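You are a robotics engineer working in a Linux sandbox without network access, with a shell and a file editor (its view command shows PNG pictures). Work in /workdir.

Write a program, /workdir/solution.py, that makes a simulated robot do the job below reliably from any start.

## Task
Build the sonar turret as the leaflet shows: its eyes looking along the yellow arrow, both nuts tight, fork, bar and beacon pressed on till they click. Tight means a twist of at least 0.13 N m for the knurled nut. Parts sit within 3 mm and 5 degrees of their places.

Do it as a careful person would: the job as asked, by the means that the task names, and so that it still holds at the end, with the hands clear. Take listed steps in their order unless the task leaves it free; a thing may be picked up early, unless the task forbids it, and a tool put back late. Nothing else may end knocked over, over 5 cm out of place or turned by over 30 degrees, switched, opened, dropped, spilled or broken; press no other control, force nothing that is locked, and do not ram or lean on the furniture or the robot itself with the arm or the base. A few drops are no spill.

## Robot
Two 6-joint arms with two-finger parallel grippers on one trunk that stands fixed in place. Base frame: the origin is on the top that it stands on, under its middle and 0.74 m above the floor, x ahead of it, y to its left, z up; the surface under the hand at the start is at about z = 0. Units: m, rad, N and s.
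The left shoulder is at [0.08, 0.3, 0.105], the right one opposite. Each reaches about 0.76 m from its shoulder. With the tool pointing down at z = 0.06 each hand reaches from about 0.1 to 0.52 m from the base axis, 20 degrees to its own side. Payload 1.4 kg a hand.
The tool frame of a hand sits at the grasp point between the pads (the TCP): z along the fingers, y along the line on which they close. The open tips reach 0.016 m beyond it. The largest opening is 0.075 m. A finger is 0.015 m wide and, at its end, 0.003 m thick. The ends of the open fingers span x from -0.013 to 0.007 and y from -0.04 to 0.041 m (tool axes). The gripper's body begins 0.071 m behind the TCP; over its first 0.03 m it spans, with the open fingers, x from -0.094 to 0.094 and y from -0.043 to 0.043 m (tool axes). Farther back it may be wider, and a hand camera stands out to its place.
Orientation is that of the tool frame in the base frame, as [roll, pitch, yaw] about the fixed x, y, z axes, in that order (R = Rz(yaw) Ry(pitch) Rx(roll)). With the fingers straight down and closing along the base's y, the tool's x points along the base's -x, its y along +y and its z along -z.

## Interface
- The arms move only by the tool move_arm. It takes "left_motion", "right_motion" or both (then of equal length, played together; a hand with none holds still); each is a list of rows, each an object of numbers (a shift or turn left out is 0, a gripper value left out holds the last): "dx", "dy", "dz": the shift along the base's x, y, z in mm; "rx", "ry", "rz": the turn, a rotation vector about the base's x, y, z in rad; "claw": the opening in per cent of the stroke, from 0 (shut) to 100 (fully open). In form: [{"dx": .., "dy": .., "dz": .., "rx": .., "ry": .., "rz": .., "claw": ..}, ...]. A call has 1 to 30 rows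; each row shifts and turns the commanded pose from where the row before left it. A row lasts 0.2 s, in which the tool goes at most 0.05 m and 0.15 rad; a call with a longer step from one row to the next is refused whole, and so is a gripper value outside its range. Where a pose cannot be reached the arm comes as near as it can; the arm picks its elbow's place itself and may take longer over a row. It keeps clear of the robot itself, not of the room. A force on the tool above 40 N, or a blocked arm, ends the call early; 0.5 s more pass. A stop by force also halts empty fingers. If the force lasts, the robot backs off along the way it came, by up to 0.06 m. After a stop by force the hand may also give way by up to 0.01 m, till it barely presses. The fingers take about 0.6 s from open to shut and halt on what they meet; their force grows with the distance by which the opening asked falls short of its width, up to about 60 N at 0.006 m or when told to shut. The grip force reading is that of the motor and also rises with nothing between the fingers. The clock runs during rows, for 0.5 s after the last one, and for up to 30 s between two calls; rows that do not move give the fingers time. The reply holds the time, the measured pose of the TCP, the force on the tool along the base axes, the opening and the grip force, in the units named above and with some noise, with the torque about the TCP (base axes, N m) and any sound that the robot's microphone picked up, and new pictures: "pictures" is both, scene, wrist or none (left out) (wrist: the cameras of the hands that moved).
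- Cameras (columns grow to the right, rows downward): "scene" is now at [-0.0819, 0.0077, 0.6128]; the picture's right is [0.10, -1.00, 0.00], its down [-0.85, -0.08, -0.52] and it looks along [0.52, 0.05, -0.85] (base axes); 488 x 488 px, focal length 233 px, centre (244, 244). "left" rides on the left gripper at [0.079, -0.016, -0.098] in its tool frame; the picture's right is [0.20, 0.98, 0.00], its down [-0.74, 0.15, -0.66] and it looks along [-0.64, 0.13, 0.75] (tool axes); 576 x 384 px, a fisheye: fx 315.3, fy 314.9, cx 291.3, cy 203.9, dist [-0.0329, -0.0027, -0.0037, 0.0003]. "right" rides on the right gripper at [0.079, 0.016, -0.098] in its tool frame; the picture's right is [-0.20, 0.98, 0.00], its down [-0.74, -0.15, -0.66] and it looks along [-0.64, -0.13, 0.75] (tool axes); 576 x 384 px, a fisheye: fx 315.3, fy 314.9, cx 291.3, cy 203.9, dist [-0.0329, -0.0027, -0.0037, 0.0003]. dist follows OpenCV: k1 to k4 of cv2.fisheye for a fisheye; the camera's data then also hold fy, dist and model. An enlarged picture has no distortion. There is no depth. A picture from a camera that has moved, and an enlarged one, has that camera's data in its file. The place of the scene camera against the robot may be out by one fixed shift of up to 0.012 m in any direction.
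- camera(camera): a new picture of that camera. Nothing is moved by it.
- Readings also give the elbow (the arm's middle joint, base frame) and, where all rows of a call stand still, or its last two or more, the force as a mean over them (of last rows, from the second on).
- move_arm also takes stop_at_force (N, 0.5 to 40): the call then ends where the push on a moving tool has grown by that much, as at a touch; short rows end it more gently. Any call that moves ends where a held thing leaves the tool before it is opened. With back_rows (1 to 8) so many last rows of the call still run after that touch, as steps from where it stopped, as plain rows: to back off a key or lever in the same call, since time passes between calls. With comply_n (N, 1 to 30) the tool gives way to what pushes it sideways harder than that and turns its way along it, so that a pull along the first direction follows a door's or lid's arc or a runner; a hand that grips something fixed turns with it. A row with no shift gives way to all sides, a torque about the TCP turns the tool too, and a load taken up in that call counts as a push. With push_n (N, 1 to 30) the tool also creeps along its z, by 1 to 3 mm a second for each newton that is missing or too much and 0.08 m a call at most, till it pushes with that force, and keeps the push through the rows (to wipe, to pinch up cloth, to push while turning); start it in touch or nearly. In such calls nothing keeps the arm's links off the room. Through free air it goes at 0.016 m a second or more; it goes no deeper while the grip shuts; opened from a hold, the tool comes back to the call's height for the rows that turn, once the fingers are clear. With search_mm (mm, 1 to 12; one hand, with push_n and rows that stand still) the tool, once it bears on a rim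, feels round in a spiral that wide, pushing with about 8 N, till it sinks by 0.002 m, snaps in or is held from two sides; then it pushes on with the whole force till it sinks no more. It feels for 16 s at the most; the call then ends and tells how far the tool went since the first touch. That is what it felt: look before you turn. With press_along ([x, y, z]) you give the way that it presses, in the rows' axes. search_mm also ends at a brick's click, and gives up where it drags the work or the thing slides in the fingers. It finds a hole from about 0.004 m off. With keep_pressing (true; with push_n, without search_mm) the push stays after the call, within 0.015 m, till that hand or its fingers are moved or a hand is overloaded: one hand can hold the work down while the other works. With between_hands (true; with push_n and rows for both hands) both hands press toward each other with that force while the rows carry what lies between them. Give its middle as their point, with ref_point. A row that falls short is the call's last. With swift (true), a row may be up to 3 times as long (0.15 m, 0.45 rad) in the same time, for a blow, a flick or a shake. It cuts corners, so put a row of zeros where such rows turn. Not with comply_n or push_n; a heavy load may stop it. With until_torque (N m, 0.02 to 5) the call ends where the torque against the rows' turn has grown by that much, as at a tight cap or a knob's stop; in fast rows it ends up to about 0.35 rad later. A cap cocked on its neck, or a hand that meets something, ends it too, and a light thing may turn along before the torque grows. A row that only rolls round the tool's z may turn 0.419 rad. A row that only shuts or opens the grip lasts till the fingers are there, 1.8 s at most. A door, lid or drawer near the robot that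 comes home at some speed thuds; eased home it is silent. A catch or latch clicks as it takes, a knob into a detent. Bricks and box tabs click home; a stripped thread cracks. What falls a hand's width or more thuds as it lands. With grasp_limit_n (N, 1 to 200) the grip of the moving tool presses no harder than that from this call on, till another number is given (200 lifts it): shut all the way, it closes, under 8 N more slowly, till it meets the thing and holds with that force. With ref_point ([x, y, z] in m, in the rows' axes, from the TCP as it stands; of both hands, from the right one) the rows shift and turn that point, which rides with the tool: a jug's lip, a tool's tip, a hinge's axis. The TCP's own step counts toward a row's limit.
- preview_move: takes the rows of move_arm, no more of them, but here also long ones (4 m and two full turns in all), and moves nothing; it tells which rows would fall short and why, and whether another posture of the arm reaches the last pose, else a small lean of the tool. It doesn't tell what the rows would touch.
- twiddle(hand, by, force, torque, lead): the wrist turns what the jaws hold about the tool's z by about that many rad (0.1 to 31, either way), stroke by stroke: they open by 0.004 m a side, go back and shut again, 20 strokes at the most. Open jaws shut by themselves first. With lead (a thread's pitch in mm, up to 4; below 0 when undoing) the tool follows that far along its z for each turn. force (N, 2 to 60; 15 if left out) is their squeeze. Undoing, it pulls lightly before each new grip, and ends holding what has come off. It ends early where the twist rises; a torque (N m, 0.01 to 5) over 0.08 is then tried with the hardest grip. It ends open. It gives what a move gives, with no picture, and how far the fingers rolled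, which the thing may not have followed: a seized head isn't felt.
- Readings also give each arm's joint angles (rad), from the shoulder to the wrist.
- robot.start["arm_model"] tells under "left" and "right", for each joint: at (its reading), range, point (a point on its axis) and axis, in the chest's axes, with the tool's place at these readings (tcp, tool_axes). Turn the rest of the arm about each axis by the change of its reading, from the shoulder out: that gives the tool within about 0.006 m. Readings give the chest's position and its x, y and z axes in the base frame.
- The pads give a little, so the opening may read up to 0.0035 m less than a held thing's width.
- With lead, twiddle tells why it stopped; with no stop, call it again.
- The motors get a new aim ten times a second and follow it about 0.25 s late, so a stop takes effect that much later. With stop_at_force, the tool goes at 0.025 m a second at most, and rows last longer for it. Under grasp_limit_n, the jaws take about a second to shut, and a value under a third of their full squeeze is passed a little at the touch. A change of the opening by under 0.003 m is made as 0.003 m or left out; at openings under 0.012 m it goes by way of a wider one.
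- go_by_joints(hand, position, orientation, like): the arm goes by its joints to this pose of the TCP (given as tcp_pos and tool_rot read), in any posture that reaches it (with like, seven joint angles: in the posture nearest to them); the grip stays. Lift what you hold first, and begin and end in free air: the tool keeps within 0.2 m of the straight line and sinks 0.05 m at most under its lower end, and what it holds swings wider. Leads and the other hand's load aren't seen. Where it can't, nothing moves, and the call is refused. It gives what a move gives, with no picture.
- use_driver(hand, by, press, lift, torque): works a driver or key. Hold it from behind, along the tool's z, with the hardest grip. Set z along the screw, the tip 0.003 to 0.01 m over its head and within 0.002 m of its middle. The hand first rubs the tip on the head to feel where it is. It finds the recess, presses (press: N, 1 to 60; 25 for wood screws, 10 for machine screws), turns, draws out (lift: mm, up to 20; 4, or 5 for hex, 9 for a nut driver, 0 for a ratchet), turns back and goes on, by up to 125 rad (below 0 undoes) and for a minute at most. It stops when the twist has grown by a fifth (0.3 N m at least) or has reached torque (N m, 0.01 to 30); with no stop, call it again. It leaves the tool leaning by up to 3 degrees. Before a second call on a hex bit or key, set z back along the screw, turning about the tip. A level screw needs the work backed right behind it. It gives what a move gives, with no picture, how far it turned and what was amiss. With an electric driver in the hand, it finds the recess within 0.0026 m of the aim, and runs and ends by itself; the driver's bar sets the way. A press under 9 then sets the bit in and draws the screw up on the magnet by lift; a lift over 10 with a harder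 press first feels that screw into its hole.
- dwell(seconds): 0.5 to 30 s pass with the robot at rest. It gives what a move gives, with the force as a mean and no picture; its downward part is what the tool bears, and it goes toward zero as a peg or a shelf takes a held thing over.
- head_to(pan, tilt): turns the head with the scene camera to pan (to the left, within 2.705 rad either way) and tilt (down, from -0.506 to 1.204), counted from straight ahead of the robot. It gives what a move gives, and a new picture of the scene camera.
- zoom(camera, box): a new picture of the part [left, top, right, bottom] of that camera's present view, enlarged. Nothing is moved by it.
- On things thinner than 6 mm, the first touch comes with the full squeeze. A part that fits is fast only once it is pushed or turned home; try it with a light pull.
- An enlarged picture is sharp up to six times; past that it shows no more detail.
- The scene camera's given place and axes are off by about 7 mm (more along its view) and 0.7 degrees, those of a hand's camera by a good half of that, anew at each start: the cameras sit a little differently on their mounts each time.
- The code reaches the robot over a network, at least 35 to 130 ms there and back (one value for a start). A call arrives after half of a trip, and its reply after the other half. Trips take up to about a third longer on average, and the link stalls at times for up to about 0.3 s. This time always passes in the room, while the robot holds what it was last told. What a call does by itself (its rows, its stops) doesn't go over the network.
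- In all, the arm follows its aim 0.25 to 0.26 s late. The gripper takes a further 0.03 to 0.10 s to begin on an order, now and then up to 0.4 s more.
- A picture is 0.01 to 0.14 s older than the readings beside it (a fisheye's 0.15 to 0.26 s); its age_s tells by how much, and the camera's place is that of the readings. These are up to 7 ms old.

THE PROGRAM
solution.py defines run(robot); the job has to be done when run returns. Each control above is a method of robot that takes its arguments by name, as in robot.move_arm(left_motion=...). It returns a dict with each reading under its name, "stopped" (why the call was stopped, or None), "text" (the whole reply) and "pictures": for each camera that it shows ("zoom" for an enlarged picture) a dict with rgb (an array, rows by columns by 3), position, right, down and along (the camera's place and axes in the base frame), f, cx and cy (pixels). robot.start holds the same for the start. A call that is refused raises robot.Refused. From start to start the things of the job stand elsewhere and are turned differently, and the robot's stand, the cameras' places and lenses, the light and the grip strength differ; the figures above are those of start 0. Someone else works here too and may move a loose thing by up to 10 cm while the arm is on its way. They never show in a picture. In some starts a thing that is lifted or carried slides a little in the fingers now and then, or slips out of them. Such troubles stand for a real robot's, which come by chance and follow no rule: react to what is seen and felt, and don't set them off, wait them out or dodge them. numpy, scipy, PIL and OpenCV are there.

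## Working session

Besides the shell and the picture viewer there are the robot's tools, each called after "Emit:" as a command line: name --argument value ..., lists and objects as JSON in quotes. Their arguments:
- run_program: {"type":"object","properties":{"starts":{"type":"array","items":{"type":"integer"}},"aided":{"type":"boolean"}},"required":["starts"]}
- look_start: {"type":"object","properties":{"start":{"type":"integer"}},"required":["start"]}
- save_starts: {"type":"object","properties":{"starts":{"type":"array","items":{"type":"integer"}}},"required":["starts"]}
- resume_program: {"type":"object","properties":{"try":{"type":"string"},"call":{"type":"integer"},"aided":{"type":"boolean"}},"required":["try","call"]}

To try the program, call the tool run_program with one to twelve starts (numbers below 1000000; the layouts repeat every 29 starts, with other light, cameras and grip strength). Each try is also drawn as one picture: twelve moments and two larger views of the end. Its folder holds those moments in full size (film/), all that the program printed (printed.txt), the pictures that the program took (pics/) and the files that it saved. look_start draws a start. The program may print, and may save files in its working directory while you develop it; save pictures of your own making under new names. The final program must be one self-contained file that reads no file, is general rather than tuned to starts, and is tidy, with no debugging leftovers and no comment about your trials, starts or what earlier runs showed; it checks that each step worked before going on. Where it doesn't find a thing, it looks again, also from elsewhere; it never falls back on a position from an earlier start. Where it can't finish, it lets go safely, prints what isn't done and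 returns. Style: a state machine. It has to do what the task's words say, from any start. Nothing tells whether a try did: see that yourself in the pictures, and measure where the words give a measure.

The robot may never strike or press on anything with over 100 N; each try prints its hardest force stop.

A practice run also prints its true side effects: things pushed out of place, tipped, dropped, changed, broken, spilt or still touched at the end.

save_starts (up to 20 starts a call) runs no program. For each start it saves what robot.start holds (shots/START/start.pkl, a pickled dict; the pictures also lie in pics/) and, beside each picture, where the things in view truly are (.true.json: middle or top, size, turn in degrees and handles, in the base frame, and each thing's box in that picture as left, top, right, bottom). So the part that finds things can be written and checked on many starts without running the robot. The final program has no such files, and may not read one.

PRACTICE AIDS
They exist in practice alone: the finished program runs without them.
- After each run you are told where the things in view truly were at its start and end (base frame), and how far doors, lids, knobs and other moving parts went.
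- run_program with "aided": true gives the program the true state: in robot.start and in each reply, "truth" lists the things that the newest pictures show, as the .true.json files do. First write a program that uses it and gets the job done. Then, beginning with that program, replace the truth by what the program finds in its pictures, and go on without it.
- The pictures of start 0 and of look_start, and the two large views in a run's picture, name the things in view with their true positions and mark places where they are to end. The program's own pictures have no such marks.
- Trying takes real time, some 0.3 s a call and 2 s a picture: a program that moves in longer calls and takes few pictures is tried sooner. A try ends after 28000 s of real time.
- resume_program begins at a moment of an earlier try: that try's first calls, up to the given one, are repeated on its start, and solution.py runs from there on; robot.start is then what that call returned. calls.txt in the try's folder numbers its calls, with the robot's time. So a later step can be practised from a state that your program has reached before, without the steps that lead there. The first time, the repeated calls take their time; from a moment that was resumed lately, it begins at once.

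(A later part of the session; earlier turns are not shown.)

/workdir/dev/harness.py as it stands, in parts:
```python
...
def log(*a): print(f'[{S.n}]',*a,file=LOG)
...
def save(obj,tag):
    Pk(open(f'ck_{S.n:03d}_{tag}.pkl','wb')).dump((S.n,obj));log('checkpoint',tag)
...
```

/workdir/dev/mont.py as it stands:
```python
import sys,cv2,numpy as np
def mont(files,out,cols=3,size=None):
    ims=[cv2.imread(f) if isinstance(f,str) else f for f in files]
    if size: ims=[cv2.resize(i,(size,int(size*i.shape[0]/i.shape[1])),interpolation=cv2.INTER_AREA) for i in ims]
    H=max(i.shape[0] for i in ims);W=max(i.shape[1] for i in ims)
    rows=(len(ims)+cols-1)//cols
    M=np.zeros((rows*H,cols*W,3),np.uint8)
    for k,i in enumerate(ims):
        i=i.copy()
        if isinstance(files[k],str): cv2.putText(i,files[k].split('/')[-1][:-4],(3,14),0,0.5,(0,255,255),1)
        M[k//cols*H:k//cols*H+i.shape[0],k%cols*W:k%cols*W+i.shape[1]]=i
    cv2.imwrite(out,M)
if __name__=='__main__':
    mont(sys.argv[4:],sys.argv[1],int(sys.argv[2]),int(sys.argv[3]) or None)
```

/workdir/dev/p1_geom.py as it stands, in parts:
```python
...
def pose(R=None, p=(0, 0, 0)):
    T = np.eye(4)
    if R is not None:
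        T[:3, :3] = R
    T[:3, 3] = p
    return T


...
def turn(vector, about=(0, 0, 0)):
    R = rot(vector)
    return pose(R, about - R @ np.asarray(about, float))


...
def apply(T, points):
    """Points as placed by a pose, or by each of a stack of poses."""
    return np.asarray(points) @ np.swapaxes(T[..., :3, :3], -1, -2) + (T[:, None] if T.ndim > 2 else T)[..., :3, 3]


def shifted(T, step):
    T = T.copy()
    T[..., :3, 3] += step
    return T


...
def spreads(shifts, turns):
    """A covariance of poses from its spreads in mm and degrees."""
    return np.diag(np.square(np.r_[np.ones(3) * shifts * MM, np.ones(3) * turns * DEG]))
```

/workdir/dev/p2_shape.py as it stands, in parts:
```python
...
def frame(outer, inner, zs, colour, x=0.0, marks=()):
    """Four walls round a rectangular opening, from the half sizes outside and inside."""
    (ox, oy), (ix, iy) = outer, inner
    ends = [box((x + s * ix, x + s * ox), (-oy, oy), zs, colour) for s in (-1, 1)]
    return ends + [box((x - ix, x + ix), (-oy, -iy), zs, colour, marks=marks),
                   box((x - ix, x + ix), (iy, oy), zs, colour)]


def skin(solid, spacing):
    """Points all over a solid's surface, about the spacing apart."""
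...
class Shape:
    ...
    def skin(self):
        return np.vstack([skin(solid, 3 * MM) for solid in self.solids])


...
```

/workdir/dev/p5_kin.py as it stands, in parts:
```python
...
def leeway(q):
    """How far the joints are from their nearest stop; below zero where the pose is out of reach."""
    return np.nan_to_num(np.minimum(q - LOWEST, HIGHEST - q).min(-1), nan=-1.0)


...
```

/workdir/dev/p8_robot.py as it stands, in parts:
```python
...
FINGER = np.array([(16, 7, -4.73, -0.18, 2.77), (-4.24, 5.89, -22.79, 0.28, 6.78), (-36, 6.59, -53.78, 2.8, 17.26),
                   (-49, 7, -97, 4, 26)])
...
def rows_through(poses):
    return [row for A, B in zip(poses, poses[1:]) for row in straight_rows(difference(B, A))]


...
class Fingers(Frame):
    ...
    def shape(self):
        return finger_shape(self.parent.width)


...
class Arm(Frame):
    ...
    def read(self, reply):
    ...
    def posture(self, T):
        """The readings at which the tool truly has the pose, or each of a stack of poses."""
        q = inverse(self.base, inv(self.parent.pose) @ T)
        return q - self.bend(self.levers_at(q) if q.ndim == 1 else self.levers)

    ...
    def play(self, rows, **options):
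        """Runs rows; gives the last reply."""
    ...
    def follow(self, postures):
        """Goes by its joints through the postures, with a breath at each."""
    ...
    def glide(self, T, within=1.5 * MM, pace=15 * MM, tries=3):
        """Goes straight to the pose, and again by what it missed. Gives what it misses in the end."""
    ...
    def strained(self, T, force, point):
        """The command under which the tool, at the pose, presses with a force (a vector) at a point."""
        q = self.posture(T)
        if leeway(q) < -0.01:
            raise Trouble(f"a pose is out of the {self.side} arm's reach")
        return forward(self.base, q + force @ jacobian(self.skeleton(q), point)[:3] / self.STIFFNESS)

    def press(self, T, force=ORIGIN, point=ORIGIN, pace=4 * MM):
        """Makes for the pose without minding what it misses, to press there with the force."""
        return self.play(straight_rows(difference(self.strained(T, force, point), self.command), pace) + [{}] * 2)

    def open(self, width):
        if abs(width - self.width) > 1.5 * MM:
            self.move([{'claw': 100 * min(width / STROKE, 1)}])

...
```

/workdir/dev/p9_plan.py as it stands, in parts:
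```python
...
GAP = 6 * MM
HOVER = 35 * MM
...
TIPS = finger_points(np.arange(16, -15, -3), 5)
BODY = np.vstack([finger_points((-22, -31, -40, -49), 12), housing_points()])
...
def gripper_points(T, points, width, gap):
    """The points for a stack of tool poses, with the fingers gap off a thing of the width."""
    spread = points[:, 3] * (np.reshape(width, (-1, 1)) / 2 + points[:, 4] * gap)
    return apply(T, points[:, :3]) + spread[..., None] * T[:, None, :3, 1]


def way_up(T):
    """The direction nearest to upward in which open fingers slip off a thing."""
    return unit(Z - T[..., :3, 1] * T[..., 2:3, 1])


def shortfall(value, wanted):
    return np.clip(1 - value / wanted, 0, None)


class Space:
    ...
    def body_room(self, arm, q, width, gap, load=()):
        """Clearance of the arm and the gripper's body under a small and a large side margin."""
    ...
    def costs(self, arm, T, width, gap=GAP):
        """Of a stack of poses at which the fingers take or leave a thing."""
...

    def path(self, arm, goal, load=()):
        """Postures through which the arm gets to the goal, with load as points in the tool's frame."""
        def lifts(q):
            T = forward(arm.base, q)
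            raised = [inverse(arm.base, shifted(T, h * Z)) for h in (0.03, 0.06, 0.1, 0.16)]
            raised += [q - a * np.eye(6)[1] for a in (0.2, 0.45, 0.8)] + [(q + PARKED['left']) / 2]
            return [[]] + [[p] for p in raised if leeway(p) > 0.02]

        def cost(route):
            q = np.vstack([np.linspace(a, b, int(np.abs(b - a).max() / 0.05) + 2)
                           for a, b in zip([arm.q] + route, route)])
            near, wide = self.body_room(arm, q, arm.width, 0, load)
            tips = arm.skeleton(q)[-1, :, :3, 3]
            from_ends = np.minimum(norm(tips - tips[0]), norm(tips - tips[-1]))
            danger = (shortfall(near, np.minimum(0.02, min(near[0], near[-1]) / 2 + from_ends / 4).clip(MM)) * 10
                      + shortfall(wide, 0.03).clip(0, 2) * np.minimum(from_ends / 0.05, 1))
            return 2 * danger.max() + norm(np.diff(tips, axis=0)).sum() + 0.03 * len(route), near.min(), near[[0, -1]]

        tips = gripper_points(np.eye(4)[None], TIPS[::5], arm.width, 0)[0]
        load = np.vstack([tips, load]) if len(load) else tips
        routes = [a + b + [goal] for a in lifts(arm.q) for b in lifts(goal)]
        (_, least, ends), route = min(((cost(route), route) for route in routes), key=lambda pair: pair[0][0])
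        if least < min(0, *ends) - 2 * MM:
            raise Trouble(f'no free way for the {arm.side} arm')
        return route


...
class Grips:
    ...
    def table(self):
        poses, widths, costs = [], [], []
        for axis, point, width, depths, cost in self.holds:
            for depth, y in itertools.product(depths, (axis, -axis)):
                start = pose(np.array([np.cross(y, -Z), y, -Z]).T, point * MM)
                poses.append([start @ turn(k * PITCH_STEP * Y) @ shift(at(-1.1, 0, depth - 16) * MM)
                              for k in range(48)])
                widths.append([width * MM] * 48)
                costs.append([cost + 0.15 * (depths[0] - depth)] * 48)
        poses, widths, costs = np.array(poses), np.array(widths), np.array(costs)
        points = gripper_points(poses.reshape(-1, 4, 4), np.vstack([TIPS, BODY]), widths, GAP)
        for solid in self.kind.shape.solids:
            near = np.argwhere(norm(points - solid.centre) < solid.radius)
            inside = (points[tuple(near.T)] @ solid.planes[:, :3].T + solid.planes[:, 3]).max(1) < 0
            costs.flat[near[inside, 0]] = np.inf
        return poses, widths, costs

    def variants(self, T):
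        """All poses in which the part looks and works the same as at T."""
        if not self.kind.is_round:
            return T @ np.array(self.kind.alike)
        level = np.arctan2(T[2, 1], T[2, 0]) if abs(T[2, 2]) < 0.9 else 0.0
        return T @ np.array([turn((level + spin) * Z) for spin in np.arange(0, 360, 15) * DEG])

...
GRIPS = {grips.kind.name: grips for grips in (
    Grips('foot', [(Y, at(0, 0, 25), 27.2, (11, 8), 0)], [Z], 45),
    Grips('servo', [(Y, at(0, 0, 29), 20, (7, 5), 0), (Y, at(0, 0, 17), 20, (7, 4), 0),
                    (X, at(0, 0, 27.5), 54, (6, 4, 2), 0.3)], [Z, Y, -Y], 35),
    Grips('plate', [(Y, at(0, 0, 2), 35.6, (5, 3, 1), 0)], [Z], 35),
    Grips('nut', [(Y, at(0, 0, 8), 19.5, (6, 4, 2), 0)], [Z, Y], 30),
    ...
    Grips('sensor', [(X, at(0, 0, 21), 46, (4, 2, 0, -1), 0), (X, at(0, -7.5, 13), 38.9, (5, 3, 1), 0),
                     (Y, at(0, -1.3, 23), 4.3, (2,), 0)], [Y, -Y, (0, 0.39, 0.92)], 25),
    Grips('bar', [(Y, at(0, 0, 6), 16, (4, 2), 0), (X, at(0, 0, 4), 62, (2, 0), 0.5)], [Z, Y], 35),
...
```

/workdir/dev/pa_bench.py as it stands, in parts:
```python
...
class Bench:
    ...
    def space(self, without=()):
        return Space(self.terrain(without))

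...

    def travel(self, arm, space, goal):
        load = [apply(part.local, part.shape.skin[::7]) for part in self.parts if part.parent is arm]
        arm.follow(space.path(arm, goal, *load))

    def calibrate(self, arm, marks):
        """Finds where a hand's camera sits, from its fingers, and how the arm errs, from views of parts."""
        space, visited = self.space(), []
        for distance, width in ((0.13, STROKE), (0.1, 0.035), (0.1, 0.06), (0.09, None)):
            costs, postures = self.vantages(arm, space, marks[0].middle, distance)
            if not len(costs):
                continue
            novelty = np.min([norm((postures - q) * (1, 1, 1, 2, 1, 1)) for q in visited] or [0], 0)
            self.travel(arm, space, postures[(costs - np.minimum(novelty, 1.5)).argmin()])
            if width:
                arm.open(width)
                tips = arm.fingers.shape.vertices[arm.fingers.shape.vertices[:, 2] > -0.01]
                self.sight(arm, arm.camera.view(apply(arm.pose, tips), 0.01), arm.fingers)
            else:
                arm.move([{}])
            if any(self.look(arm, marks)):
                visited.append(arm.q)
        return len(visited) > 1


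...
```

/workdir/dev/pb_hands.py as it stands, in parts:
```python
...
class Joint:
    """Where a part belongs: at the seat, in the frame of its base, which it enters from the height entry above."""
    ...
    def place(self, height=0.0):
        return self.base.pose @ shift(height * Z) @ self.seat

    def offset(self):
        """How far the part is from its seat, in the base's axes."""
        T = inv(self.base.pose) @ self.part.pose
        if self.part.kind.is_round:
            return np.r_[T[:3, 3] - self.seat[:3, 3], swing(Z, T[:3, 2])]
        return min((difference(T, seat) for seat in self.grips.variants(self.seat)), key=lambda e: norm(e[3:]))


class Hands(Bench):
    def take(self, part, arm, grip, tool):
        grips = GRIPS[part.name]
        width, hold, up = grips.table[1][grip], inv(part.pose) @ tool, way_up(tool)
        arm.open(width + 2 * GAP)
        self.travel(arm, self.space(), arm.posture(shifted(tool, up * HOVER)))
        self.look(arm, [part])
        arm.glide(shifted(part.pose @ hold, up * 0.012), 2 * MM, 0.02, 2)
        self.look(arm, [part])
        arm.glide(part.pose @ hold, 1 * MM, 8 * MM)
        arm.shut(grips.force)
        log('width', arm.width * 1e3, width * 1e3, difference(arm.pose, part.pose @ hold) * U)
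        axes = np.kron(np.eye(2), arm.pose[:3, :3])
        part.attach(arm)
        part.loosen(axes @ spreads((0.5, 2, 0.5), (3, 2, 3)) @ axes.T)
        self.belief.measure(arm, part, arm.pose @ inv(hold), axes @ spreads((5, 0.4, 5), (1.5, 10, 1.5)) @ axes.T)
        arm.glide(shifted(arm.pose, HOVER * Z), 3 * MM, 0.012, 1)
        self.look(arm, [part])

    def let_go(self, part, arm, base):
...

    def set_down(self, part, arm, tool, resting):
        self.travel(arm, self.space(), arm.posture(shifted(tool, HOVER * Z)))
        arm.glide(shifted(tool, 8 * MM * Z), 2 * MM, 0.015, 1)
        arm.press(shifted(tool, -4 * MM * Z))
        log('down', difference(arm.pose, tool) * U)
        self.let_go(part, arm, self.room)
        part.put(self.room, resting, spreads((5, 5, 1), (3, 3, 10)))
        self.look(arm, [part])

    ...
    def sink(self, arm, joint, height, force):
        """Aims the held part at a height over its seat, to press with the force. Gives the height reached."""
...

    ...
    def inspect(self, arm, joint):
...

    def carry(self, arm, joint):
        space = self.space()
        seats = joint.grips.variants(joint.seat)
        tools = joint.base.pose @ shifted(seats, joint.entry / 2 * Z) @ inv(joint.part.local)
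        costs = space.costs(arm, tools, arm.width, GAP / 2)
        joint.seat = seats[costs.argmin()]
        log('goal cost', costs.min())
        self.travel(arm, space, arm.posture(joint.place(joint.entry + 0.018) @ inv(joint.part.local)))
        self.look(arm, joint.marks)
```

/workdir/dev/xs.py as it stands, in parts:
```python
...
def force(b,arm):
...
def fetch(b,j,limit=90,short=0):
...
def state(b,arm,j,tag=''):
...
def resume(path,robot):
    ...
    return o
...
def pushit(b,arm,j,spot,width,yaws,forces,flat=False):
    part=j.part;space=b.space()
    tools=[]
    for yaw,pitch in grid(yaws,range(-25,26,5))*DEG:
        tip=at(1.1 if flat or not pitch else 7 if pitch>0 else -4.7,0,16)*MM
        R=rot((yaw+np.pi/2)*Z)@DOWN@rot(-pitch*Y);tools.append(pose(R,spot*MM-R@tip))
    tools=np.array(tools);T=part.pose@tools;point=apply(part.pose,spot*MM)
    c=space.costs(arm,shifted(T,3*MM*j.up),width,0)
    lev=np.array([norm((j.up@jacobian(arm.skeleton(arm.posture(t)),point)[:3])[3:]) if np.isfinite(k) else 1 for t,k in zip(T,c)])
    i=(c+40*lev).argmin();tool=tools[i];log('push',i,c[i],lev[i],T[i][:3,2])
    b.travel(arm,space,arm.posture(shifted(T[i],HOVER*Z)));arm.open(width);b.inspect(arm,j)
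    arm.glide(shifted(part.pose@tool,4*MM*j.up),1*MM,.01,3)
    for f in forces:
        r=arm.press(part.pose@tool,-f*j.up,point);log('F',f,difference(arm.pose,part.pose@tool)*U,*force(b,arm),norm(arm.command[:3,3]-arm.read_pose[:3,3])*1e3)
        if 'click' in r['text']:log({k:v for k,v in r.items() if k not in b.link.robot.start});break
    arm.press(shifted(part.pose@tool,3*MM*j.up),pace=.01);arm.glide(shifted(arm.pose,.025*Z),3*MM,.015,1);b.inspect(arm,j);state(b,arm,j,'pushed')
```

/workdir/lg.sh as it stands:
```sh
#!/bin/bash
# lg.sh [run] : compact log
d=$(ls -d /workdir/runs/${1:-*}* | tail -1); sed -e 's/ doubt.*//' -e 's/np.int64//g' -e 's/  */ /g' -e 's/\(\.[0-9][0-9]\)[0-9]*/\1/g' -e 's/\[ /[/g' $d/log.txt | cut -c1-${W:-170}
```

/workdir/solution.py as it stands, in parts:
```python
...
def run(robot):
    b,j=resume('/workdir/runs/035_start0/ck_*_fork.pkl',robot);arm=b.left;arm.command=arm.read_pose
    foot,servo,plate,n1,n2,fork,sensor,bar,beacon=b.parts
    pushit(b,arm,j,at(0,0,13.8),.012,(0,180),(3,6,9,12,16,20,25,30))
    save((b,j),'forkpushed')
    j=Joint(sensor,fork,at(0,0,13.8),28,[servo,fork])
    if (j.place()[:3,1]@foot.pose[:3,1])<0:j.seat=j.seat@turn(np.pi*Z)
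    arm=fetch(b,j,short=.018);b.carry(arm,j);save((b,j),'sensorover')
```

View /workdir/pics/m.png

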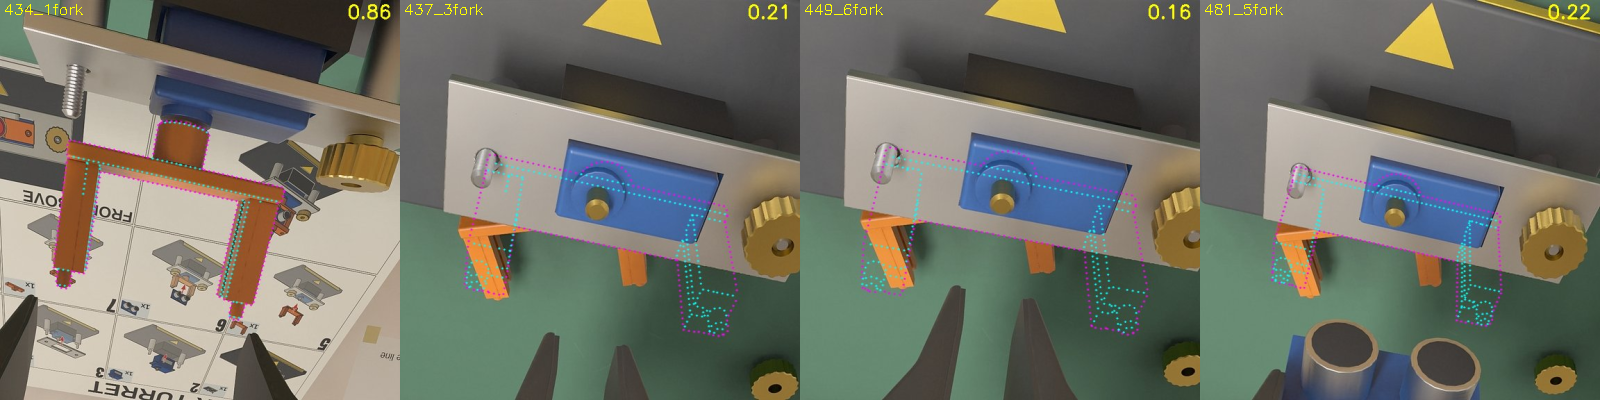

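```bash
cd /workdir; python - <<'E'
s=open('dev/p9_plan.py').read()
s=s.replace('''    def path(self, arm, goal, load=()):
        """Postures through which the arm gets to the goal, with load as points in the tool's frame."""
''','''    def hover(self, arm, T, load, least=0.0):
        """The nearest pose over T from which the hand may swing away. load is points in the tool's frame."""
        rises = np.arange(least, 0.09, 5 * MM)
        tools = shifted(np.array([T] * len(rises)), rises[:, None] * way_up(T))
        q = arm.posture(tools)
        reached = np.logical_and.accumulate(leeway(q) > 0.02)
        if not reached.any():
            return T
        room = self.body_room(arm, q[reached], arm.width, 0, load)[0]
        return tools[np.minimum(room, 10 * MM).argmax()]

    def path(self, arm, goal, load):
        """Postures through which the arm gets to the goal."""
''')
s=s.replace('''        tips = gripper_points(np.eye(4)[None], TIPS[::5], arm.width, 0)[0]
        load = np.vstack([tips, load]) if len(load) else tips
''','')
open('dev/p9_plan.py','w').write(s)
s=open('dev/pa_bench.py').read()
a=s.index("    def travel(");b=s.index("    def calibrate(")
s=s[:a]+'''    def load(self, arm):
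        """Points of the fingertips and of what they hold, in the tool's frame."""
        held = [apply(part.local, part.shape.skin[::7]) for part in self.parts if part.parent is arm]
        return np.vstack([gripper_points(np.eye(4)[None], TIPS[::5], arm.width, 0)[0]] + held)

    def travel(self, arm, space, goal):
        """Rises clear of what is near, and goes to a posture."""
        arm.glide(space.hover(arm, arm.pose, self.load(arm)), 3 * MM, 0.015, 1)
        arm.follow(space.path(arm, goal, self.load(arm)))

    def approach(self, arm, space, T, least=HOVER):
        """Goes to a free place over a pose."""
        self.travel(arm, space, arm.posture(space.hover(arm, T, self.load(arm), least)))

'''+s[b:]
open('dev/pa_bench.py','w').write(s)
s=open('dev/pb_hands.py').read()
s=s.replace("self.travel(arm, self.space(), arm.posture(shifted(tool, up * HOVER)))","self.approach(arm, self.space(), tool)")
s=s.replace("self.travel(arm, self.space(), arm.posture(shifted(tool, HOVER * Z)))","self.approach(arm, self.space(), tool)")
s=s.replace("self.travel(arm, space, arm.posture(joint.place(joint.entry + 0.018) @ inv(joint.part.local)))","self.approach(arm, space, joint.place(joint.entry + 0.018) @ inv(joint.part.local), 0.0)")
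s=s.replace("def carry(self, arm, joint):","def carry(self, arm, joint, short=0):").replace("shifted(seats, joint.entry / 2 * Z)","shifted(seats, short * Z)")
open('dev/pb_hands.py','w').write(s)
s=open('dev/xs.py').read()
s=s.replace("b.travel(arm,space,arm.posture(shifted(T[i],HOVER*Z)));arm.open(width)","b.approach(arm,space,T[i],.015);arm.open(width)")
open('dev/xs.py','w').write(s)
E
sed -i 's/b.carry(arm,j);/b.carry(arm,j,.018);/' solution.py
```

```text
(no output)
```

Emit:
resume_program --try "035_start0" --call 434

```text
start 0: the program crashed; ended at 752 s after 27 calls; force stops 0; side effects: none; picture: runs/038_start0/film.png
truly, at the start (base frame, m): turret foot middle [0.309, 0.108, 0.041], turned -135.0 degrees; blue pan servo middle [0.407, 0.284, 0.034], turned -52.0 degrees; clamp plate middle [0.458, 0.186, 0.025], turned -135.0 degrees; sonar sensor middle [0.219, 0.067, 0.019], turned 166.0 degrees; knurled nut middle [0.53, 0.24, 0.017], turned 31.0 degrees; knurled nut middle [0.447, 0.11, 0.017], turned 5.0 degrees; sensor fork middle [0.277, 0.212, 0.016], turned -152.0 degrees; top bar middle [0.267, -0.132, 0.019], turned -144.0 degrees; red beacon middle [0.198, 0.228, 0.009], turned -177.0 degrees; turret parts board middle [0.341, 0.077, 0.013], turned -135.0 degrees; leaflet middle [0.504, -0.087, 0.133], turned -135.0 degrees; teal club t-shirt middle [0.695, 0.439, 0.043], its own corners (two of the hem, then the upper outer ends) [[0.779, 0.532, 0.009], [0.692, 0.413, 0.002], [0.69, 0.582, 0.003], [0.797, 0.453, 0.001]], the middle of its top edge [0.583, 0.367, 0.011], 13% lying open
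truly, at the end (base frame, m): turret foot middle [0.31, 0.11, 0.041], turned -136.0 degrees; blue pan servo middle [0.317, 0.117, 0.049], turned -136.0 degrees; clamp plate middle [0.318, 0.117, 0.057], turned -136.0 degrees; sonar sensor middle [0.222, 0.068, 0.019], turned 158.0 degrees; knurled nut middle [0.346, 0.145, 0.065], turned 10.0 degrees; knurled nut middle [0.447, 0.11, 0.017], turned 5.0 degrees; sensor fork middle [0.331, 0.078, 0.031], turned 65.0 degrees; top bar middle [0.267, -0.131, 0.019], turned -144.0 degrees; red beacon middle [0.198, 0.228, 0.009], turned -177.0 degrees; turret parts board middle [0.341, 0.077, 0.013], turned -135.0 degrees; leaflet middle [0.504, -0.087, 0.133], turned -135.0 degrees
Traceback (most recent call last):
  File "solution.py", line 11, in run
    arm=fetch(b,j,short=.018);b.carry(arm,j,.018);save((b,j),'sensorover')
  File "/workdir/dev/xs.py", line 21, in fetch
    b.take(part,arm,grip,tool)
    ~~~~~~^^^^^^^^^^^^^^^^^^^^
  File "/workdir/dev/pb_hands.py", line 44, in take
    arm.glide(shifted(arm.pose, HOVER * Z), 3 * MM, 0.012, 1)
    ~~~~~~~~~^^^^^^^^^^^^^^^^^^^^^^^^^^^^^^^^^^^^^^^^^^^^^^^^
  File "/workdir/dev/p8_robot.py", line 198, in glide
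    self.move(straight_rows(step, pace) + [{}])
    ~~~~~~~~~^^^^^^^^^^^^^^^^^^^^^^^^^^^^^^^^^^
  File "/workdir/dev/p8_robot.py", line 169, in move
    self.play(rows)
    ~~~~~~~~~^^^^^^
  File "/workdir/dev/p8_robot.py", line 162, in play
    raise Trouble(f"the {self.side} arm was stopped: {reply['stopped']}")
p8_robot.Trouble: the left arm was stopped: stopped in row 3 (left hand): the held thing left the tool; the commanded pose is now the measured one
```

```bash
cd /workdir; W=200 ./lg.sh
```

```text
[434] push 18 0.10 0.00 [0.12 -0.14 -0.98]
[438] see foot 0.83 e [-0.42 0.06 0.23 0.04 0.08 -0.22]
[438] see servo 0.79 e [-0.39 0.75 0.59 -0.26 -0.11 -0.31]
[438] see fork 0.19 e [-2.91 1.44 0.63 0.41 -0.35 -0.24]
[440] F 3 [-2.37 1.71 -4.55 0.4 0.65 0.01] [1.26 -1.27 0.93] [0. 0.01 -0.01] 1.26
[441] F 6 [-2.94 2.99 -10.14 1.01 1.42 -0.32] [-0.87 0.63 0.41] [0.02 0.03 0.04] 1.39
[442] F 9 [-4.49 3.65 -13.83 1.46 2.13 -0.2 ] [-1.12 0.16 1.17] [0.03 -0.02 0.01] 3.07
[443] F 12 [-4.58 3.65 -14.31 1.48 2.29 -0.22] [0.55 -0.88 3.93] [0.02 -0.05 -0.03] 8.61
[444] F 16 [-5.19 3.26 -15.11 1.48 2.28 -0.33] [0.84 -0.73 7.44] [0.05 0.01 0. ] 15.82
[445] F 20 [-5.19 3.65 -15.5 1.44 2.34 -0.34] [0.78 -1.52 11.94] [0.06 -0.01 -0.01] 23.37
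[446] F 25 [-5.78 3.27 -15.62 1.63 2.18 -0.36] [-0.12 -0.08 15.58] [0.08 0. 0.02] 33.12
[447] F 30 [-5.47 3.85 -16.38 1.95 2.51 -0.37] [0.13 -1.14 20.75] [0.12 0.01 0. ] 42.26
[450] see foot 0.91 e [-0.31 0.07 -0.06 0.06 -0.1 -0.22]
[450] see servo 0.69 e [0.22 0.05 0.39 0.04 0.16 -0.01]
[450] see fork 0.17 e [-2.3 3.16 -1.38 0.13 0.55 -0.56]
[450] pushed [0.07 -0.11 1.31 0.12 0.09 0.46] [-1.4 1.6 -1.1] [0.02 0.02 -0.05] w 12.20
[450] checkpoint forkpushed
[450] plan sensor 8.95 left ((7), (10)) direct inf t 1.5 tool z [-0.03 -0.18 -0.98]
[454] see sensor 0.84 e [0.39 -1.55 2.57 -4.49 2.26 -1.1 ]
[456] see sensor 0.84 e [0.29 -0.98 0.16 -0.7 0.19 0.02]
[460] width 45.19 46.0 [2.37 -2.88 1.36 -0.49 -0.41 0.13]
[461] move_arm {} stopped in row 3 (left hand): the held thing left the tool; the commanded pose is now the measured one []
```

```bash
cd /workdir; sed -n 425,434p runs/035_start0/calls.txt | tr '\n' ';'; echo; sed -n 425,436p runs/038_start0/calls.txt| tr '\n' ';'; ls runs/038_start0/pics runs/038_start0/film runs/035_start0/film; python dev/mont.py pics/m.png 3 520 runs/035_start0/film/11* runs/038_start0/film/00* runs/038_start0/film/03*
```

```text
425 698.5 s move_arm;426 698.5 s zoom;427 701.3 s move_arm;428 703.7 s move_arm;429 707.5 s move_arm;430 707.5 s zoom;431 709.7 s move_arm;432 710.7 s move_arm;433 712.2 s move_arm;434 712.3 s zoom;
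425 698.5 s move_arm;426 698.5 s zoom;427 701.3 s move_arm;428 703.7 s move_arm;429 707.5 s move_arm;430 707.5 s zoom;431 709.7 s move_arm;432 710.7 s move_arm;433 712.2 s move_arm;434 712.3 s zoom;435 713.4 s move_arm;436 716.0 s move_arm;runs/035_start0/film:
00_523s.png
01_552s.png
02_552s.png
03_582s.png
04_582s.png
05_613s.png
06_613s.png
07_646s.png
08_646s.png
09_681s.png
10_681s.png
11_712s.png

runs/038_start0/film:
00_712s.png
01_712s.png
02_712s.png
03_750s.png
04_750s.png
05_750s.png
06_750s.png
07_750s.png
08_750s.png
09_752s.png
10_752s.png
11_752s.png

runs/038_start0/pics:
491_zoom.json
491_zoom.png
495_zoom.json
495_zoom.png
507_zoom.json
507_zoom.png
511_zoom.json
511_zoom.png
513_zoom.json
513_zoom.png
```

View /workdir/pics/m.png

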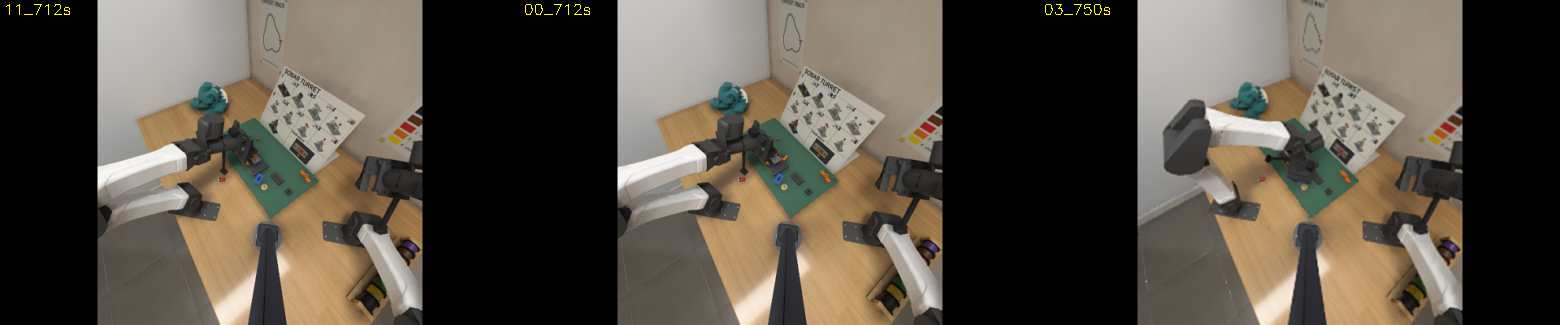

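```bash
cd /workdir
cat >> dev/xs.py <<'E'
def rosette(b,arm,j,aim,r,h0,h1,n=28,per=6,f=2):
    R=j.base.pose[:3,:3];P=[arm.command]
    for k in range(n):
        u=k/(n-1);a=2*np.pi*k/per;rr=r*min(1,(k+1)/2,(n-1-k)/3)
        T=shifted(j.place(h0+(h1-h0)*u),R@(aim+rr*np.array([np.cos(a),np.sin(a),0])))@inv(j.part.local)
        P.append(arm.strained(T,-f*u*u*j.up,j.part.pose[:3,3]))
    arm.play(rows_through(P)+[{}])
E
cat > solution.py <<'E'
import os;os.environ['OMP_NUM_THREADS']='1';os.environ['OPENBLAS_NUM_THREADS']='1'
import sys;sys.path.insert(0,'/workdir/dev')
from xs import *
def run(robot):
    b,j=resume('/workdir/runs/035_start0/ck_*_forkover.pkl',robot);arm=b.left;arm.command=arm.read_pose
    foot,servo,plate,n1,n2,fork,sensor,bar,beacon=b.parts
    b.inspect(arm,j)
    def T(h,aim): return shifted(j.place(h),j.base.pose[:3,:3]@aim)@inv(j.part.local)
    arm.glide(T(j.entry+.006,ORIGIN),.7*MM,.008);b.inspect(arm,j)
    for aim in [(0,0),(2,0),(0,2),(-2,0),(0,-2),(2.5,2.5),(-2.5,-2.5),(2.5,-2.5),(-2.5,2.5)]:
        aim=at(*aim)*MM
        for r in(0,2.5,5):
            arm.glide(T(j.entry+.004,aim),.7*MM,.008,3);e0=j.offset()*U
            if r: rosette(b,arm,j,aim,r*MM,j.entry+.002,j.entry-.004)
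            else: arm.press(T(j.entry-.004,aim),-2*j.up,fork.pose[:3,3])
            log('T',aim[:2]*1e3,r,e0[:3],j.offset()[:3]*1e3,force(b,arm)[0][2])
            arm.press(T(j.entry+.007,aim));arm.command=arm.read_pose
        b.inspect(arm,j)
E
```

```text
(no output)
```

Emit:
resume_program --try "035_start0" --call 416

```text
start 0: the program ran to its end; ended at 959 s after 134 calls; force stops 0; side effects: st fork is still touched; picture: runs/039_start0/film.png
truly, at the start (base frame, m): turret foot middle [0.309, 0.108, 0.041], turned -135.0 degrees; blue pan servo middle [0.407, 0.284, 0.034], turned -52.0 degrees; clamp plate middle [0.458, 0.186, 0.025], turned -135.0 degrees; sonar sensor middle [0.219, 0.067, 0.019], turned 166.0 degrees; knurled nut middle [0.53, 0.24, 0.017], turned 31.0 degrees; knurled nut middle [0.447, 0.11, 0.017], turned 5.0 degrees; sensor fork middle [0.277, 0.212, 0.016], turned -152.0 degrees; top bar middle [0.267, -0.132, 0.019], turned -144.0 degrees; red beacon middle [0.198, 0.228, 0.009], turned -177.0 degrees; turret parts board middle [0.341, 0.077, 0.013], turned -135.0 degrees; leaflet middle [0.504, -0.087, 0.133], turned -135.0 degrees; teal club t-shirt middle [0.695, 0.439, 0.043], its own corners (two of the hem, then the upper outer ends) [[0.779, 0.532, 0.009], [0.692, 0.413, 0.002], [0.69, 0.582, 0.003], [0.797, 0.453, 0.001]], the middle of its top edge [0.583, 0.367, 0.011], 13% lying open
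truly, at the end (base frame, m): turret foot middle [0.31, 0.11, 0.041], turned -136.0 degrees; blue pan servo middle [0.317, 0.117, 0.049], turned -136.0 degrees; clamp plate middle [0.318, 0.117, 0.057], turned -136.0 degrees; sonar sensor middle [0.22, 0.067, 0.019], turned 165.0 degrees; knurled nut middle [0.345, 0.145, 0.065], turned 10.0 degrees; knurled nut middle [0.447, 0.111, 0.017], turned 5.0 degrees; sensor fork middle [0.313, 0.11, 0.104], turned 45.0 degrees; top bar middle [0.267, -0.131, 0.019], turned -144.0 degrees; red beacon middle [0.198, 0.228, 0.009], turned -177.0 degrees; turret parts board middle [0.341, 0.077, 0.013], turned -135.0 degrees; leaflet middle [0.504, -0.087, 0.133], turned -135.0 degrees
```

```bash
cd /workdir; W=200 ./lg.sh | grep -v 'see foot\|see servo'
```

```text
[417] see fork 0.84 e [-0.02 -0. -0.02 -0.18 -0.13 -0.02]
[420] see fork 0.85 e [-0.05 0.01 -0.04 -0.16 -0.08 -0.01]
[422] T [0. 0.] 0 [0.37 -0.46 10.3 ] [0.61 -1.22 0.7 ] 1.77
[425] T [0. 0.] 2.5 [-0.39 0.18 11.24] [-0.07 -1.71 1.37] -0.6
[430] T [0. 0.] 5 [0.25 0.12 9.88] [0.91 -0.41 1.11] 1.6
[432] see fork 0.84 e [-0.07 0.07 -0.02 -0.04 0.03 0.01]
[436] T [2. 0.] 0 [2.19 -0.13 9.95] [2.71 1.74 6.42] 3.26
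[440] T [2. 0.] 2.5 [2.55 -0.13 10.58] [2.24 1.59 6.59] 2.6
[444] T [2. 0.] 5 [1.8 -0.06 11.51] [1.15 0.03 0.87] 2.3
[446] see fork 0.83 e [-0.1 0.1 -0.03 0.13 0.23 -0.11]
[450] T [0. 2.] 0 [0.31 1.98 11.29] [0.93 1.13 5.71] 5.41
[455] T [0. 2.] 2.5 [0.29 2.21 10.52] [0.11 0.35 0.82] 2.5
[459] T [0. 2.] 5 [-0.02 2.54 11.41] [-0.36 0.79 1.26] 2.9
[461] see fork 0.83 e [-0.2 0.17 -0. 0.41 0.39 -0.04]
[465] T [-2. 0.] 0 [-1.84 -0.66 10.85] [-0.97 2.01 6.5 ] 2.31
[470] T [-2. 0.] 2.5 [-2.19 0.49 12.06] [-0.12 -0.61 1.26] 0.9
[475] T [-2. 0.] 5 [-1.76 0.49 10.85] [-1. -0.58 1.37] 1.2
[477] see fork 0.83 e [-0.23 0.15 -0.06 0.29 0.41 0.01]
[481] T [0. -2.] 0 [-0.02 -1.82 10.79] [0.81 -0.89 6.11] 1.87
[486] T [0. -2.] 2.5 [-0.21 -1.99 9.21] [0.22 -0.92 4.04] -0.5
[490] T [0. -2.] 5 [-0.12 -1.66 11.44] [-0.07 -1.06 1.38] -2.9
[492] see fork 0.84 e [-0.07 0.08 -0.03 0.24 0.32 -0.08]
[496] T [2.5 2.5] 0 [2.2 2.86 10.66] [2.62 4.25 6.32] 2.97
[499] T [2.5 2.5] 2.5 [2.81 2.59 10.77] [2.93 5.46 6.28] 1.7
[504] T [2.5 2.5] 5 [3.02 1.4 8.98] [1.88 1.28 0.97] 2.6
[506] see fork 0.82 e [-0.12 0.12 -0.04 0.35 0.39 -0.03]
[510] T [-2.5 -2.5] 0 [-2.69 -2.8 9.94] [-2.97 -1.64 6.36] 2.76
[514] T [-2.5 -2.5] 2.5 [-2.32 -1.99 10.46] [-2.65 0.45 6.21] 3.9
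[519] T [-2.5 -2.5] 5 [-2.44 -1.82 11.76] [-0.37 -1.09 1.55] -0.7
[521] see fork 0.85 e [-0.12 0.12 -0.05 0.3 0.36 -0.09]
[525] T [2.5 -2.5] 0 [2.19 -1.83 11.62] [3.27 -0.59 6.29] 3.91
[529] T [2.5 -2.5] 2.5 [2.55 -2.24 10.26] [2.65 -0.97 6.52] 1.9
[534] T [2.5 -2.5] 5 [2.61 -2.29 10.72] [2.32 -0.41 6.33] 1.4
[536] see fork 0.82 e [-0.13 0.09 -0.03 0.3 0.28 -0.02]
[540] T [-2.5 2.5] 0 [-2.33 3.16 10.55] [-1.55 3.74 6.29] 3.41
[545] T [-2.5 2.5] 2.5 [-2.35 2.94 10.91] [-2.11 5.99 6.54] 1.4
[548] T [-2.5 2.5] 5 [-2.69 2.4 11.08] [0.12 0.73 0.94] 1.7
[550] see fork 0.81 e [-0.19 0.16 -0.04 0.47 0.49 -0.02]
```

```bash
cd /workdir
python - <<'E'
s=open('dev/p9_plan.py').read()
a=s.index("        poses, widths, costs = np.array(poses), np.array(widths), np.array(costs)\n")
s=s.replace("""        poses, widths, costs = np.array(poses), np.array(widths), np.array(costs)
""","""        poses, widths, costs = np.array(poses), np.array(widths), np.array(costs)
        for row in range(len(poses)):
            bite = self.bite(poses[row], widths[row, 0])
            costs[row] += np.where(bite > 1.8 * MM, 3 * shortfall(bite, 4.5 * MM), np.inf)
""")
s=s.replace('''    def variants(self, T):''','''    def bite(self, tools, width):
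        """How far the part's faces reach in between the pads."""
        x, y, z = np.moveaxis((self.kind.shape.skin - tools[:, None, :3, 3]) @ tools[:, :3, :3] / MM, -1, 0)
        inside = np.min([FINGER[0, 0] - z, FINGER[0, 1] - x, x - np.interp(-z, -FINGER[:, 0], FINGER[:, 2])], 0)
        return MM * np.min([np.where(s * y > width / MM / 2 - 0.7, inside, -1).max(1) for s in SIDES], 0)

    def variants(self, T):''')
s=s.replace("(0, 0.39, 0.92)], 25)","(0, 0.39, 0.92)], 40)")
open('dev/p9_plan.py','w').write(s)
E
cd dev; OMP_NUM_THREADS=1 python - <<'E'
from p9_plan import *
import time
for n,g in GRIPS.items():
    t=time.time();p,w,c=g.table;print(n,round(time.time()-t,1))
    for r in range(0,len(c),2):print('  ',r,round(w[r,0]*1e3),''.join('.' if not np.isfinite(v) else str(min(9,int(v*4))) for v in np.roll(c[r],24)))
E
```

```text
foot 0.4
   0 27 ............0000000000000000000.................
   2 27 ............1111111111111111111.................
servo 0.2
   0 20 000000000000000000000000000000000000000000000000
   2 20 111111111111111111111111111111111111111111111111
   4 20 000000000000000000000000000000000000000000000000
   6 20 111111111111111111111111111111111111111111111111
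   8 54 111111111111111111111111111111111111111111111111
   10 54 222222222222222222222332222222222222222222222332
   12 54 864333333333333344455667864333333333333344455667
plate 0.1
   0 36 000000000000000000000000000000000000000000000000
   2 36 111111111111111111111221111111111111111111111221
   4 36 642222222222222222223345642222222222222222223345
nut 0.0
   0 20 000000000000000000000000000000000000000000000000
   2 20 111111111111111111111111111111111111111111111111
   4 20 222222222222222222222222222222222222222222222222
fork 0.3
   0 58 000000000000000000000000000000000000000000000000
   2 58 111111111111111111111111111111111111111111111111
   4 58 222222222222222222222222222222222222222222222222
   6 58 333333333333333333333333333333333333333333333333
   8 16 222222222222222222223322222222222222222222223322
   10 16 653333333333333333334566653333333333333333334566
sensor 0.2
   0 46 000000000000000000000000000000000000000000000000
   2 46 111111345555532111111111111111223344543211111111
   4 46 2224455678....8642222222222235789......862222222
   6 46 33367899.......97643333333334679........95333333
   8 39 ....0..................000........00000.........
   10 39 ............1..........55311111111111111112.....
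   12 39 ..........................864322222222222246....
   14 4 ..................0011233210....................
bar 0.1
   0 16 000000000000000000000000000000000000000000000000
   2 16 111111111111111111111111111111111111111111111111
   4 62 222222222222222222222222222222222222222222222222
   6 62 643333333333333333333346643333333333333333333346
beacon 0.1
   0 18 000000000000000000000000000000000000000000000000
   2 18 111111111222211111111111111111111111111111111111
   4 18 222222222345677622222223222222222234222222222222
```

```bash
cd /workdir; python - <<'E'
s=open('dev/p9_plan.py').read()
s=s.replace('''        """How far the part's faces reach in between the pads."""''','''        """How far the part's faces reach in between the pads; nothing where a wider piece is in the way."""''')
s=s.replace('''        return MM * np.min([np.where(s * y > width / MM / 2 - 0.7, inside, -1).max(1) for s in SIDES], 0)
''','''        free = np.where(np.abs(y) > width / MM / 2 + 0.8, inside, -9).max(1) < -1.5
        return MM * free * np.min([np.where(s * y > width / MM / 2 - 0.7, inside, -1).max(1) for s in SIDES], 0)
''')
s=s.replace("np.vstack([TIPS, BODY]), widths, GAP)\n        for solid","BODY, widths, GAP)\n        for solid")
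open('dev/p9_plan.py','w').write(s)
E
cd dev; OMP_NUM_THREADS=1 python - <<'E'
from p9_plan import *
for n in('sensor','foot'):
    p,w,c=GRIPS[n].table
    for r in range(0,len(c),2):print('  ',r,round(w[r,0]*1e3),''.join('.' if not np.isfinite(v) else str(min(9,int(v*4))) for v in np.roll(c[r],24)))
E
cd ..; cat >> dev/xs.py <<'E'
def engage(b,arm,j,free,depth=.004):
    def T(h): return j.place(h)@inv(j.part.local)
    arm.glide(T(j.entry+.006),1*MM,.008);b.inspect(arm,j)
    for k in range(3):
        arm.glide(T(j.entry+.004),.8*MM,.008,2);e0=j.offset()*U
        rosette(b,arm,j,ORIGIN,.005,j.entry+.002,j.entry-depth);state(b,arm,j,'rosette');b.inspect(arm,j);state(b,arm,j,'seen')
        if j.offset()[2]<j.entry-.0025:return True
        arm.press(T(j.entry+.007));arm.command=arm.read_pose;b.inspect(arm,j)
    return False
E
cat > solution.py <<'E'
import os;os.environ['OMP_NUM_THREADS']='1';os.environ['OPENBLAS_NUM_THREADS']='1'
import sys;sys.path.insert(0,'/workdir/dev')
from xs import *
def run(robot):
  try:
    b,j=resume('/workdir/runs/035_start0/ck_*_forkover.pkl',robot);arm=b.left;arm.command=arm.read_pose
    foot,servo,plate,n1,n2,fork,sensor,bar,beacon=b.parts
    b.inspect(arm,j)
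    assert engage(b,arm,j,0);b.sink(arm,j,0,4);b.let_go(fork,arm,servo)
    pushit(b,arm,j,at(0,0,13.8),.012,(0,180),(3,6,9,12,16,20,25,30))
    save((b,j),'forkpushed')
    j=Joint(sensor,fork,at(0,0,13.8),28,[servo,fork])
    if (j.place()[:3,1]@foot.pose[:3,1])<0:j.seat=j.seat@turn(np.pi*Z)
    arm=fetch(b,j,short=.018);b.carry(arm,j,.018);save((b,j),'sensorover')
    assert engage(b,arm,j,0);b.sink(arm,j,.018,1);b.inspect(arm,j);state(b,arm,j,'in');b.let_go(sensor,arm,fork)
    sensor.put(fork,j.place(),spreads((.5,.5,5),1));b.inspect(arm,j);state(b,arm,j,'dropped');save((b,j),'sensor')
    j=Joint(bar,fork,at(0,0,41.8),5.6,[sensor,fork])
    arm=fetch(b,j);b.carry(arm,j);save((b,j),'barover')
  except Exception as e:
    import traceback;log(traceback.format_exc()[-600:])
E
```

```text
   0 46 000000000000000000000000000000000000000000000000
   2 46 111111345555532111111111111111223344543211111111
   4 46 2224455678....8642222222222235789......862222222
   6 46 33367899.......97643333333334679........95333333
   8 39 ....................................0...........
   10 39 .............................111.1111111........
   12 39 ..........................86432222222222224.....
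   14 4 .......................332......................
   0 27 ............0000000000000000000.................
   2 27 ............1111111111111111111.................
```

Emit:
resume_program --try "035_start0" --call 416

```text
start 0: the program ran to its end; ended at 741 s after 31 calls; force stops 0; side effects: st fork is still touched; picture: runs/040_start0/film.png
truly, at the start (base frame, m): turret foot middle [0.309, 0.108, 0.041], turned -135.0 degrees; blue pan servo middle [0.407, 0.284, 0.034], turned -52.0 degrees; clamp plate middle [0.458, 0.186, 0.025], turned -135.0 degrees; sonar sensor middle [0.219, 0.067, 0.019], turned 166.0 degrees; knurled nut middle [0.53, 0.24, 0.017], turned 31.0 degrees; knurled nut middle [0.447, 0.11, 0.017], turned 5.0 degrees; sensor fork middle [0.277, 0.212, 0.016], turned -152.0 degrees; top bar middle [0.267, -0.132, 0.019], turned -144.0 degrees; red beacon middle [0.198, 0.228, 0.009], turned -177.0 degrees; turret parts board middle [0.341, 0.077, 0.013], turned -135.0 degrees; leaflet middle [0.504, -0.087, 0.133], turned -135.0 degrees; teal club t-shirt middle [0.695, 0.439, 0.043], its own corners (two of the hem, then the upper outer ends) [[0.779, 0.532, 0.009], [0.692, 0.413, 0.002], [0.69, 0.582, 0.003], [0.797, 0.453, 0.001]], the middle of its top edge [0.583, 0.367, 0.011], 13% lying open
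truly, at the end (base frame, m): turret foot middle [0.306, 0.113, 0.043], turned -135.0 degrees; blue pan servo middle [0.313, 0.119, 0.052], turned -136.0 degrees; clamp plate middle [0.314, 0.119, 0.059], turned -136.0 degrees; sonar sensor middle [0.22, 0.067, 0.019], turned 165.0 degrees; knurled nut middle [0.342, 0.147, 0.067], turned 10.0 degrees; knurled nut middle [0.447, 0.11, 0.017], turned 5.0 degrees; sensor fork middle [0.308, 0.111, 0.092], turned 44.0 degrees; top bar middle [0.267, -0.131, 0.019], turned -144.0 degrees; red beacon middle [0.198, 0.228, 0.009], turned -177.0 degrees; turret parts board middle [0.341, 0.077, 0.013], turned -135.0 degrees; leaflet middle [0.504, -0.087, 0.133], turned -135.0 degrees
```

```bash
cd /workdir; W=200 ./lg.sh | grep -v 'see foot\|see servo'
```

```text
[417] see fork 0.84 e [-0.03 -0. -0.02 -0.17 -0.13 -0.02]
[420] see fork 0.87 e [-0.03 0.03 -0.01 -0.13 -0.07 -0.02]
[423] rosette [0.12 -0.2 0.98 0.01 -0.07 -0.17] [-1. 0.1 1. ] [-0.1 -0.04 -0.01] w 57.1
[424] see fork 0.86 e [-0.03 0.05 -0.04 -0.02 0.03 -0.08]
[424] seen [0.05 -0.13 1.22 -0.01 0.06 -0.15] [-1. 0.1 1. ] [-0.1 -0.04 -0.01] w 57.1
[425] sink 0.0 4 [1.13 -0.18 0.29 0.28 -0.18 -0.35]
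[428] push 18 0.26 0.00 [0.12 -0.15 -0.98]
[432] see fork 0.82 e [-0.66 -0.18 0.18 0.52 0.2 -0.01]
[435] F 3 [-0.02 0.11 0.41 0.12 0.18 -0.23] [0.07 0.31 4.99] [0.01 0.02 0. ] 6.57
[436] F 6 [0.09 0.49 0.03 0.05 0.26 -0.14] [1.07 -0.56 7.17] [-0.01 0. 0.03] 12.32
[437] F 9 [-0.52 0.01 -0.47 0.05 0.26 -0.25] [-0.43 0.43 9.65] [0.01 0.06 0. ] 17.90
[438] F 12 [-0.71 -0.1 -0.86 0.18 0.37 -0.25] [-0.24 0.11 12.35] [0.05 0.07 0.01] 23.61
[439] F 16 [-0.81 -0.09 -1.35 0.18 0.37 -0.25] [-0.21 0.38 15.75] [0.06 0.03 -0.01] 31.23
[440] move_arm {} None ['heard: snap']
[440] F 20 [-0.7 0.39 -2.54 0.27 0.43 -0.14] [-0.31 -0.03 19.66] [0.06 0.1 0. ] 38.14
[441] F 25 [-1.19 0.38 -3.3 0.4 0.74 -0.17] [-0.69 0.83 23.13] [0.06 0.09 0. ] 47.27
[442] F 30 [-2.85 0.77 -7.08 0.98 1.46 -0.33] [1.2 -0.3 27.24] [0.05 0.11 -0.03] 53.03
[445] see fork 0.81 e [-0.47 0.43 -1.13 -0.18 -0.2 0.12]
[445] pushed [0.33 0.24 0.69 0.33 0.13 -0.49] [0. -0.3 -0.9] [-0.02 -0.02 -0.02] w 12.20
[445] checkpoint forkpushed
[445] plan sensor 14.75 left ((5), (15)) direct inf t 1.1 tool z [0.13 0.44 -0.89]
[447] ce(), tool)
 ~~~~~~~~~~~~~^^^^^^^^^^^^^^^^^^^^^^^^^
 File "/workdir/dev/pa_bench.py", line 155, in approach
 self.travel(arm, space, arm.posture(space.hover(arm, T, self.load(arm), least)))
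 ~~~~~~~~~~~^^^^^^^^^^^^^^^^^^^^^^^^^^^^^^^^^^^^^^^^^^^^^^^^^^^^^^^^^^^^^^^^^^^^^
 File "/workdir/dev/pa_bench.py", line 151, in travel
 arm.follow(space.path(arm, goal, self.load(arm)))
 ~~~~~~~~~~^^^^^^^^^^^^^^^^^^^^^^^^^^^
 File "/workdir/dev/p9_plan.py", line 122, in path
 raise Trouble(f'no free way for the {arm.side} arm')
p8_robot.Trouble: no free way for the left arm
```

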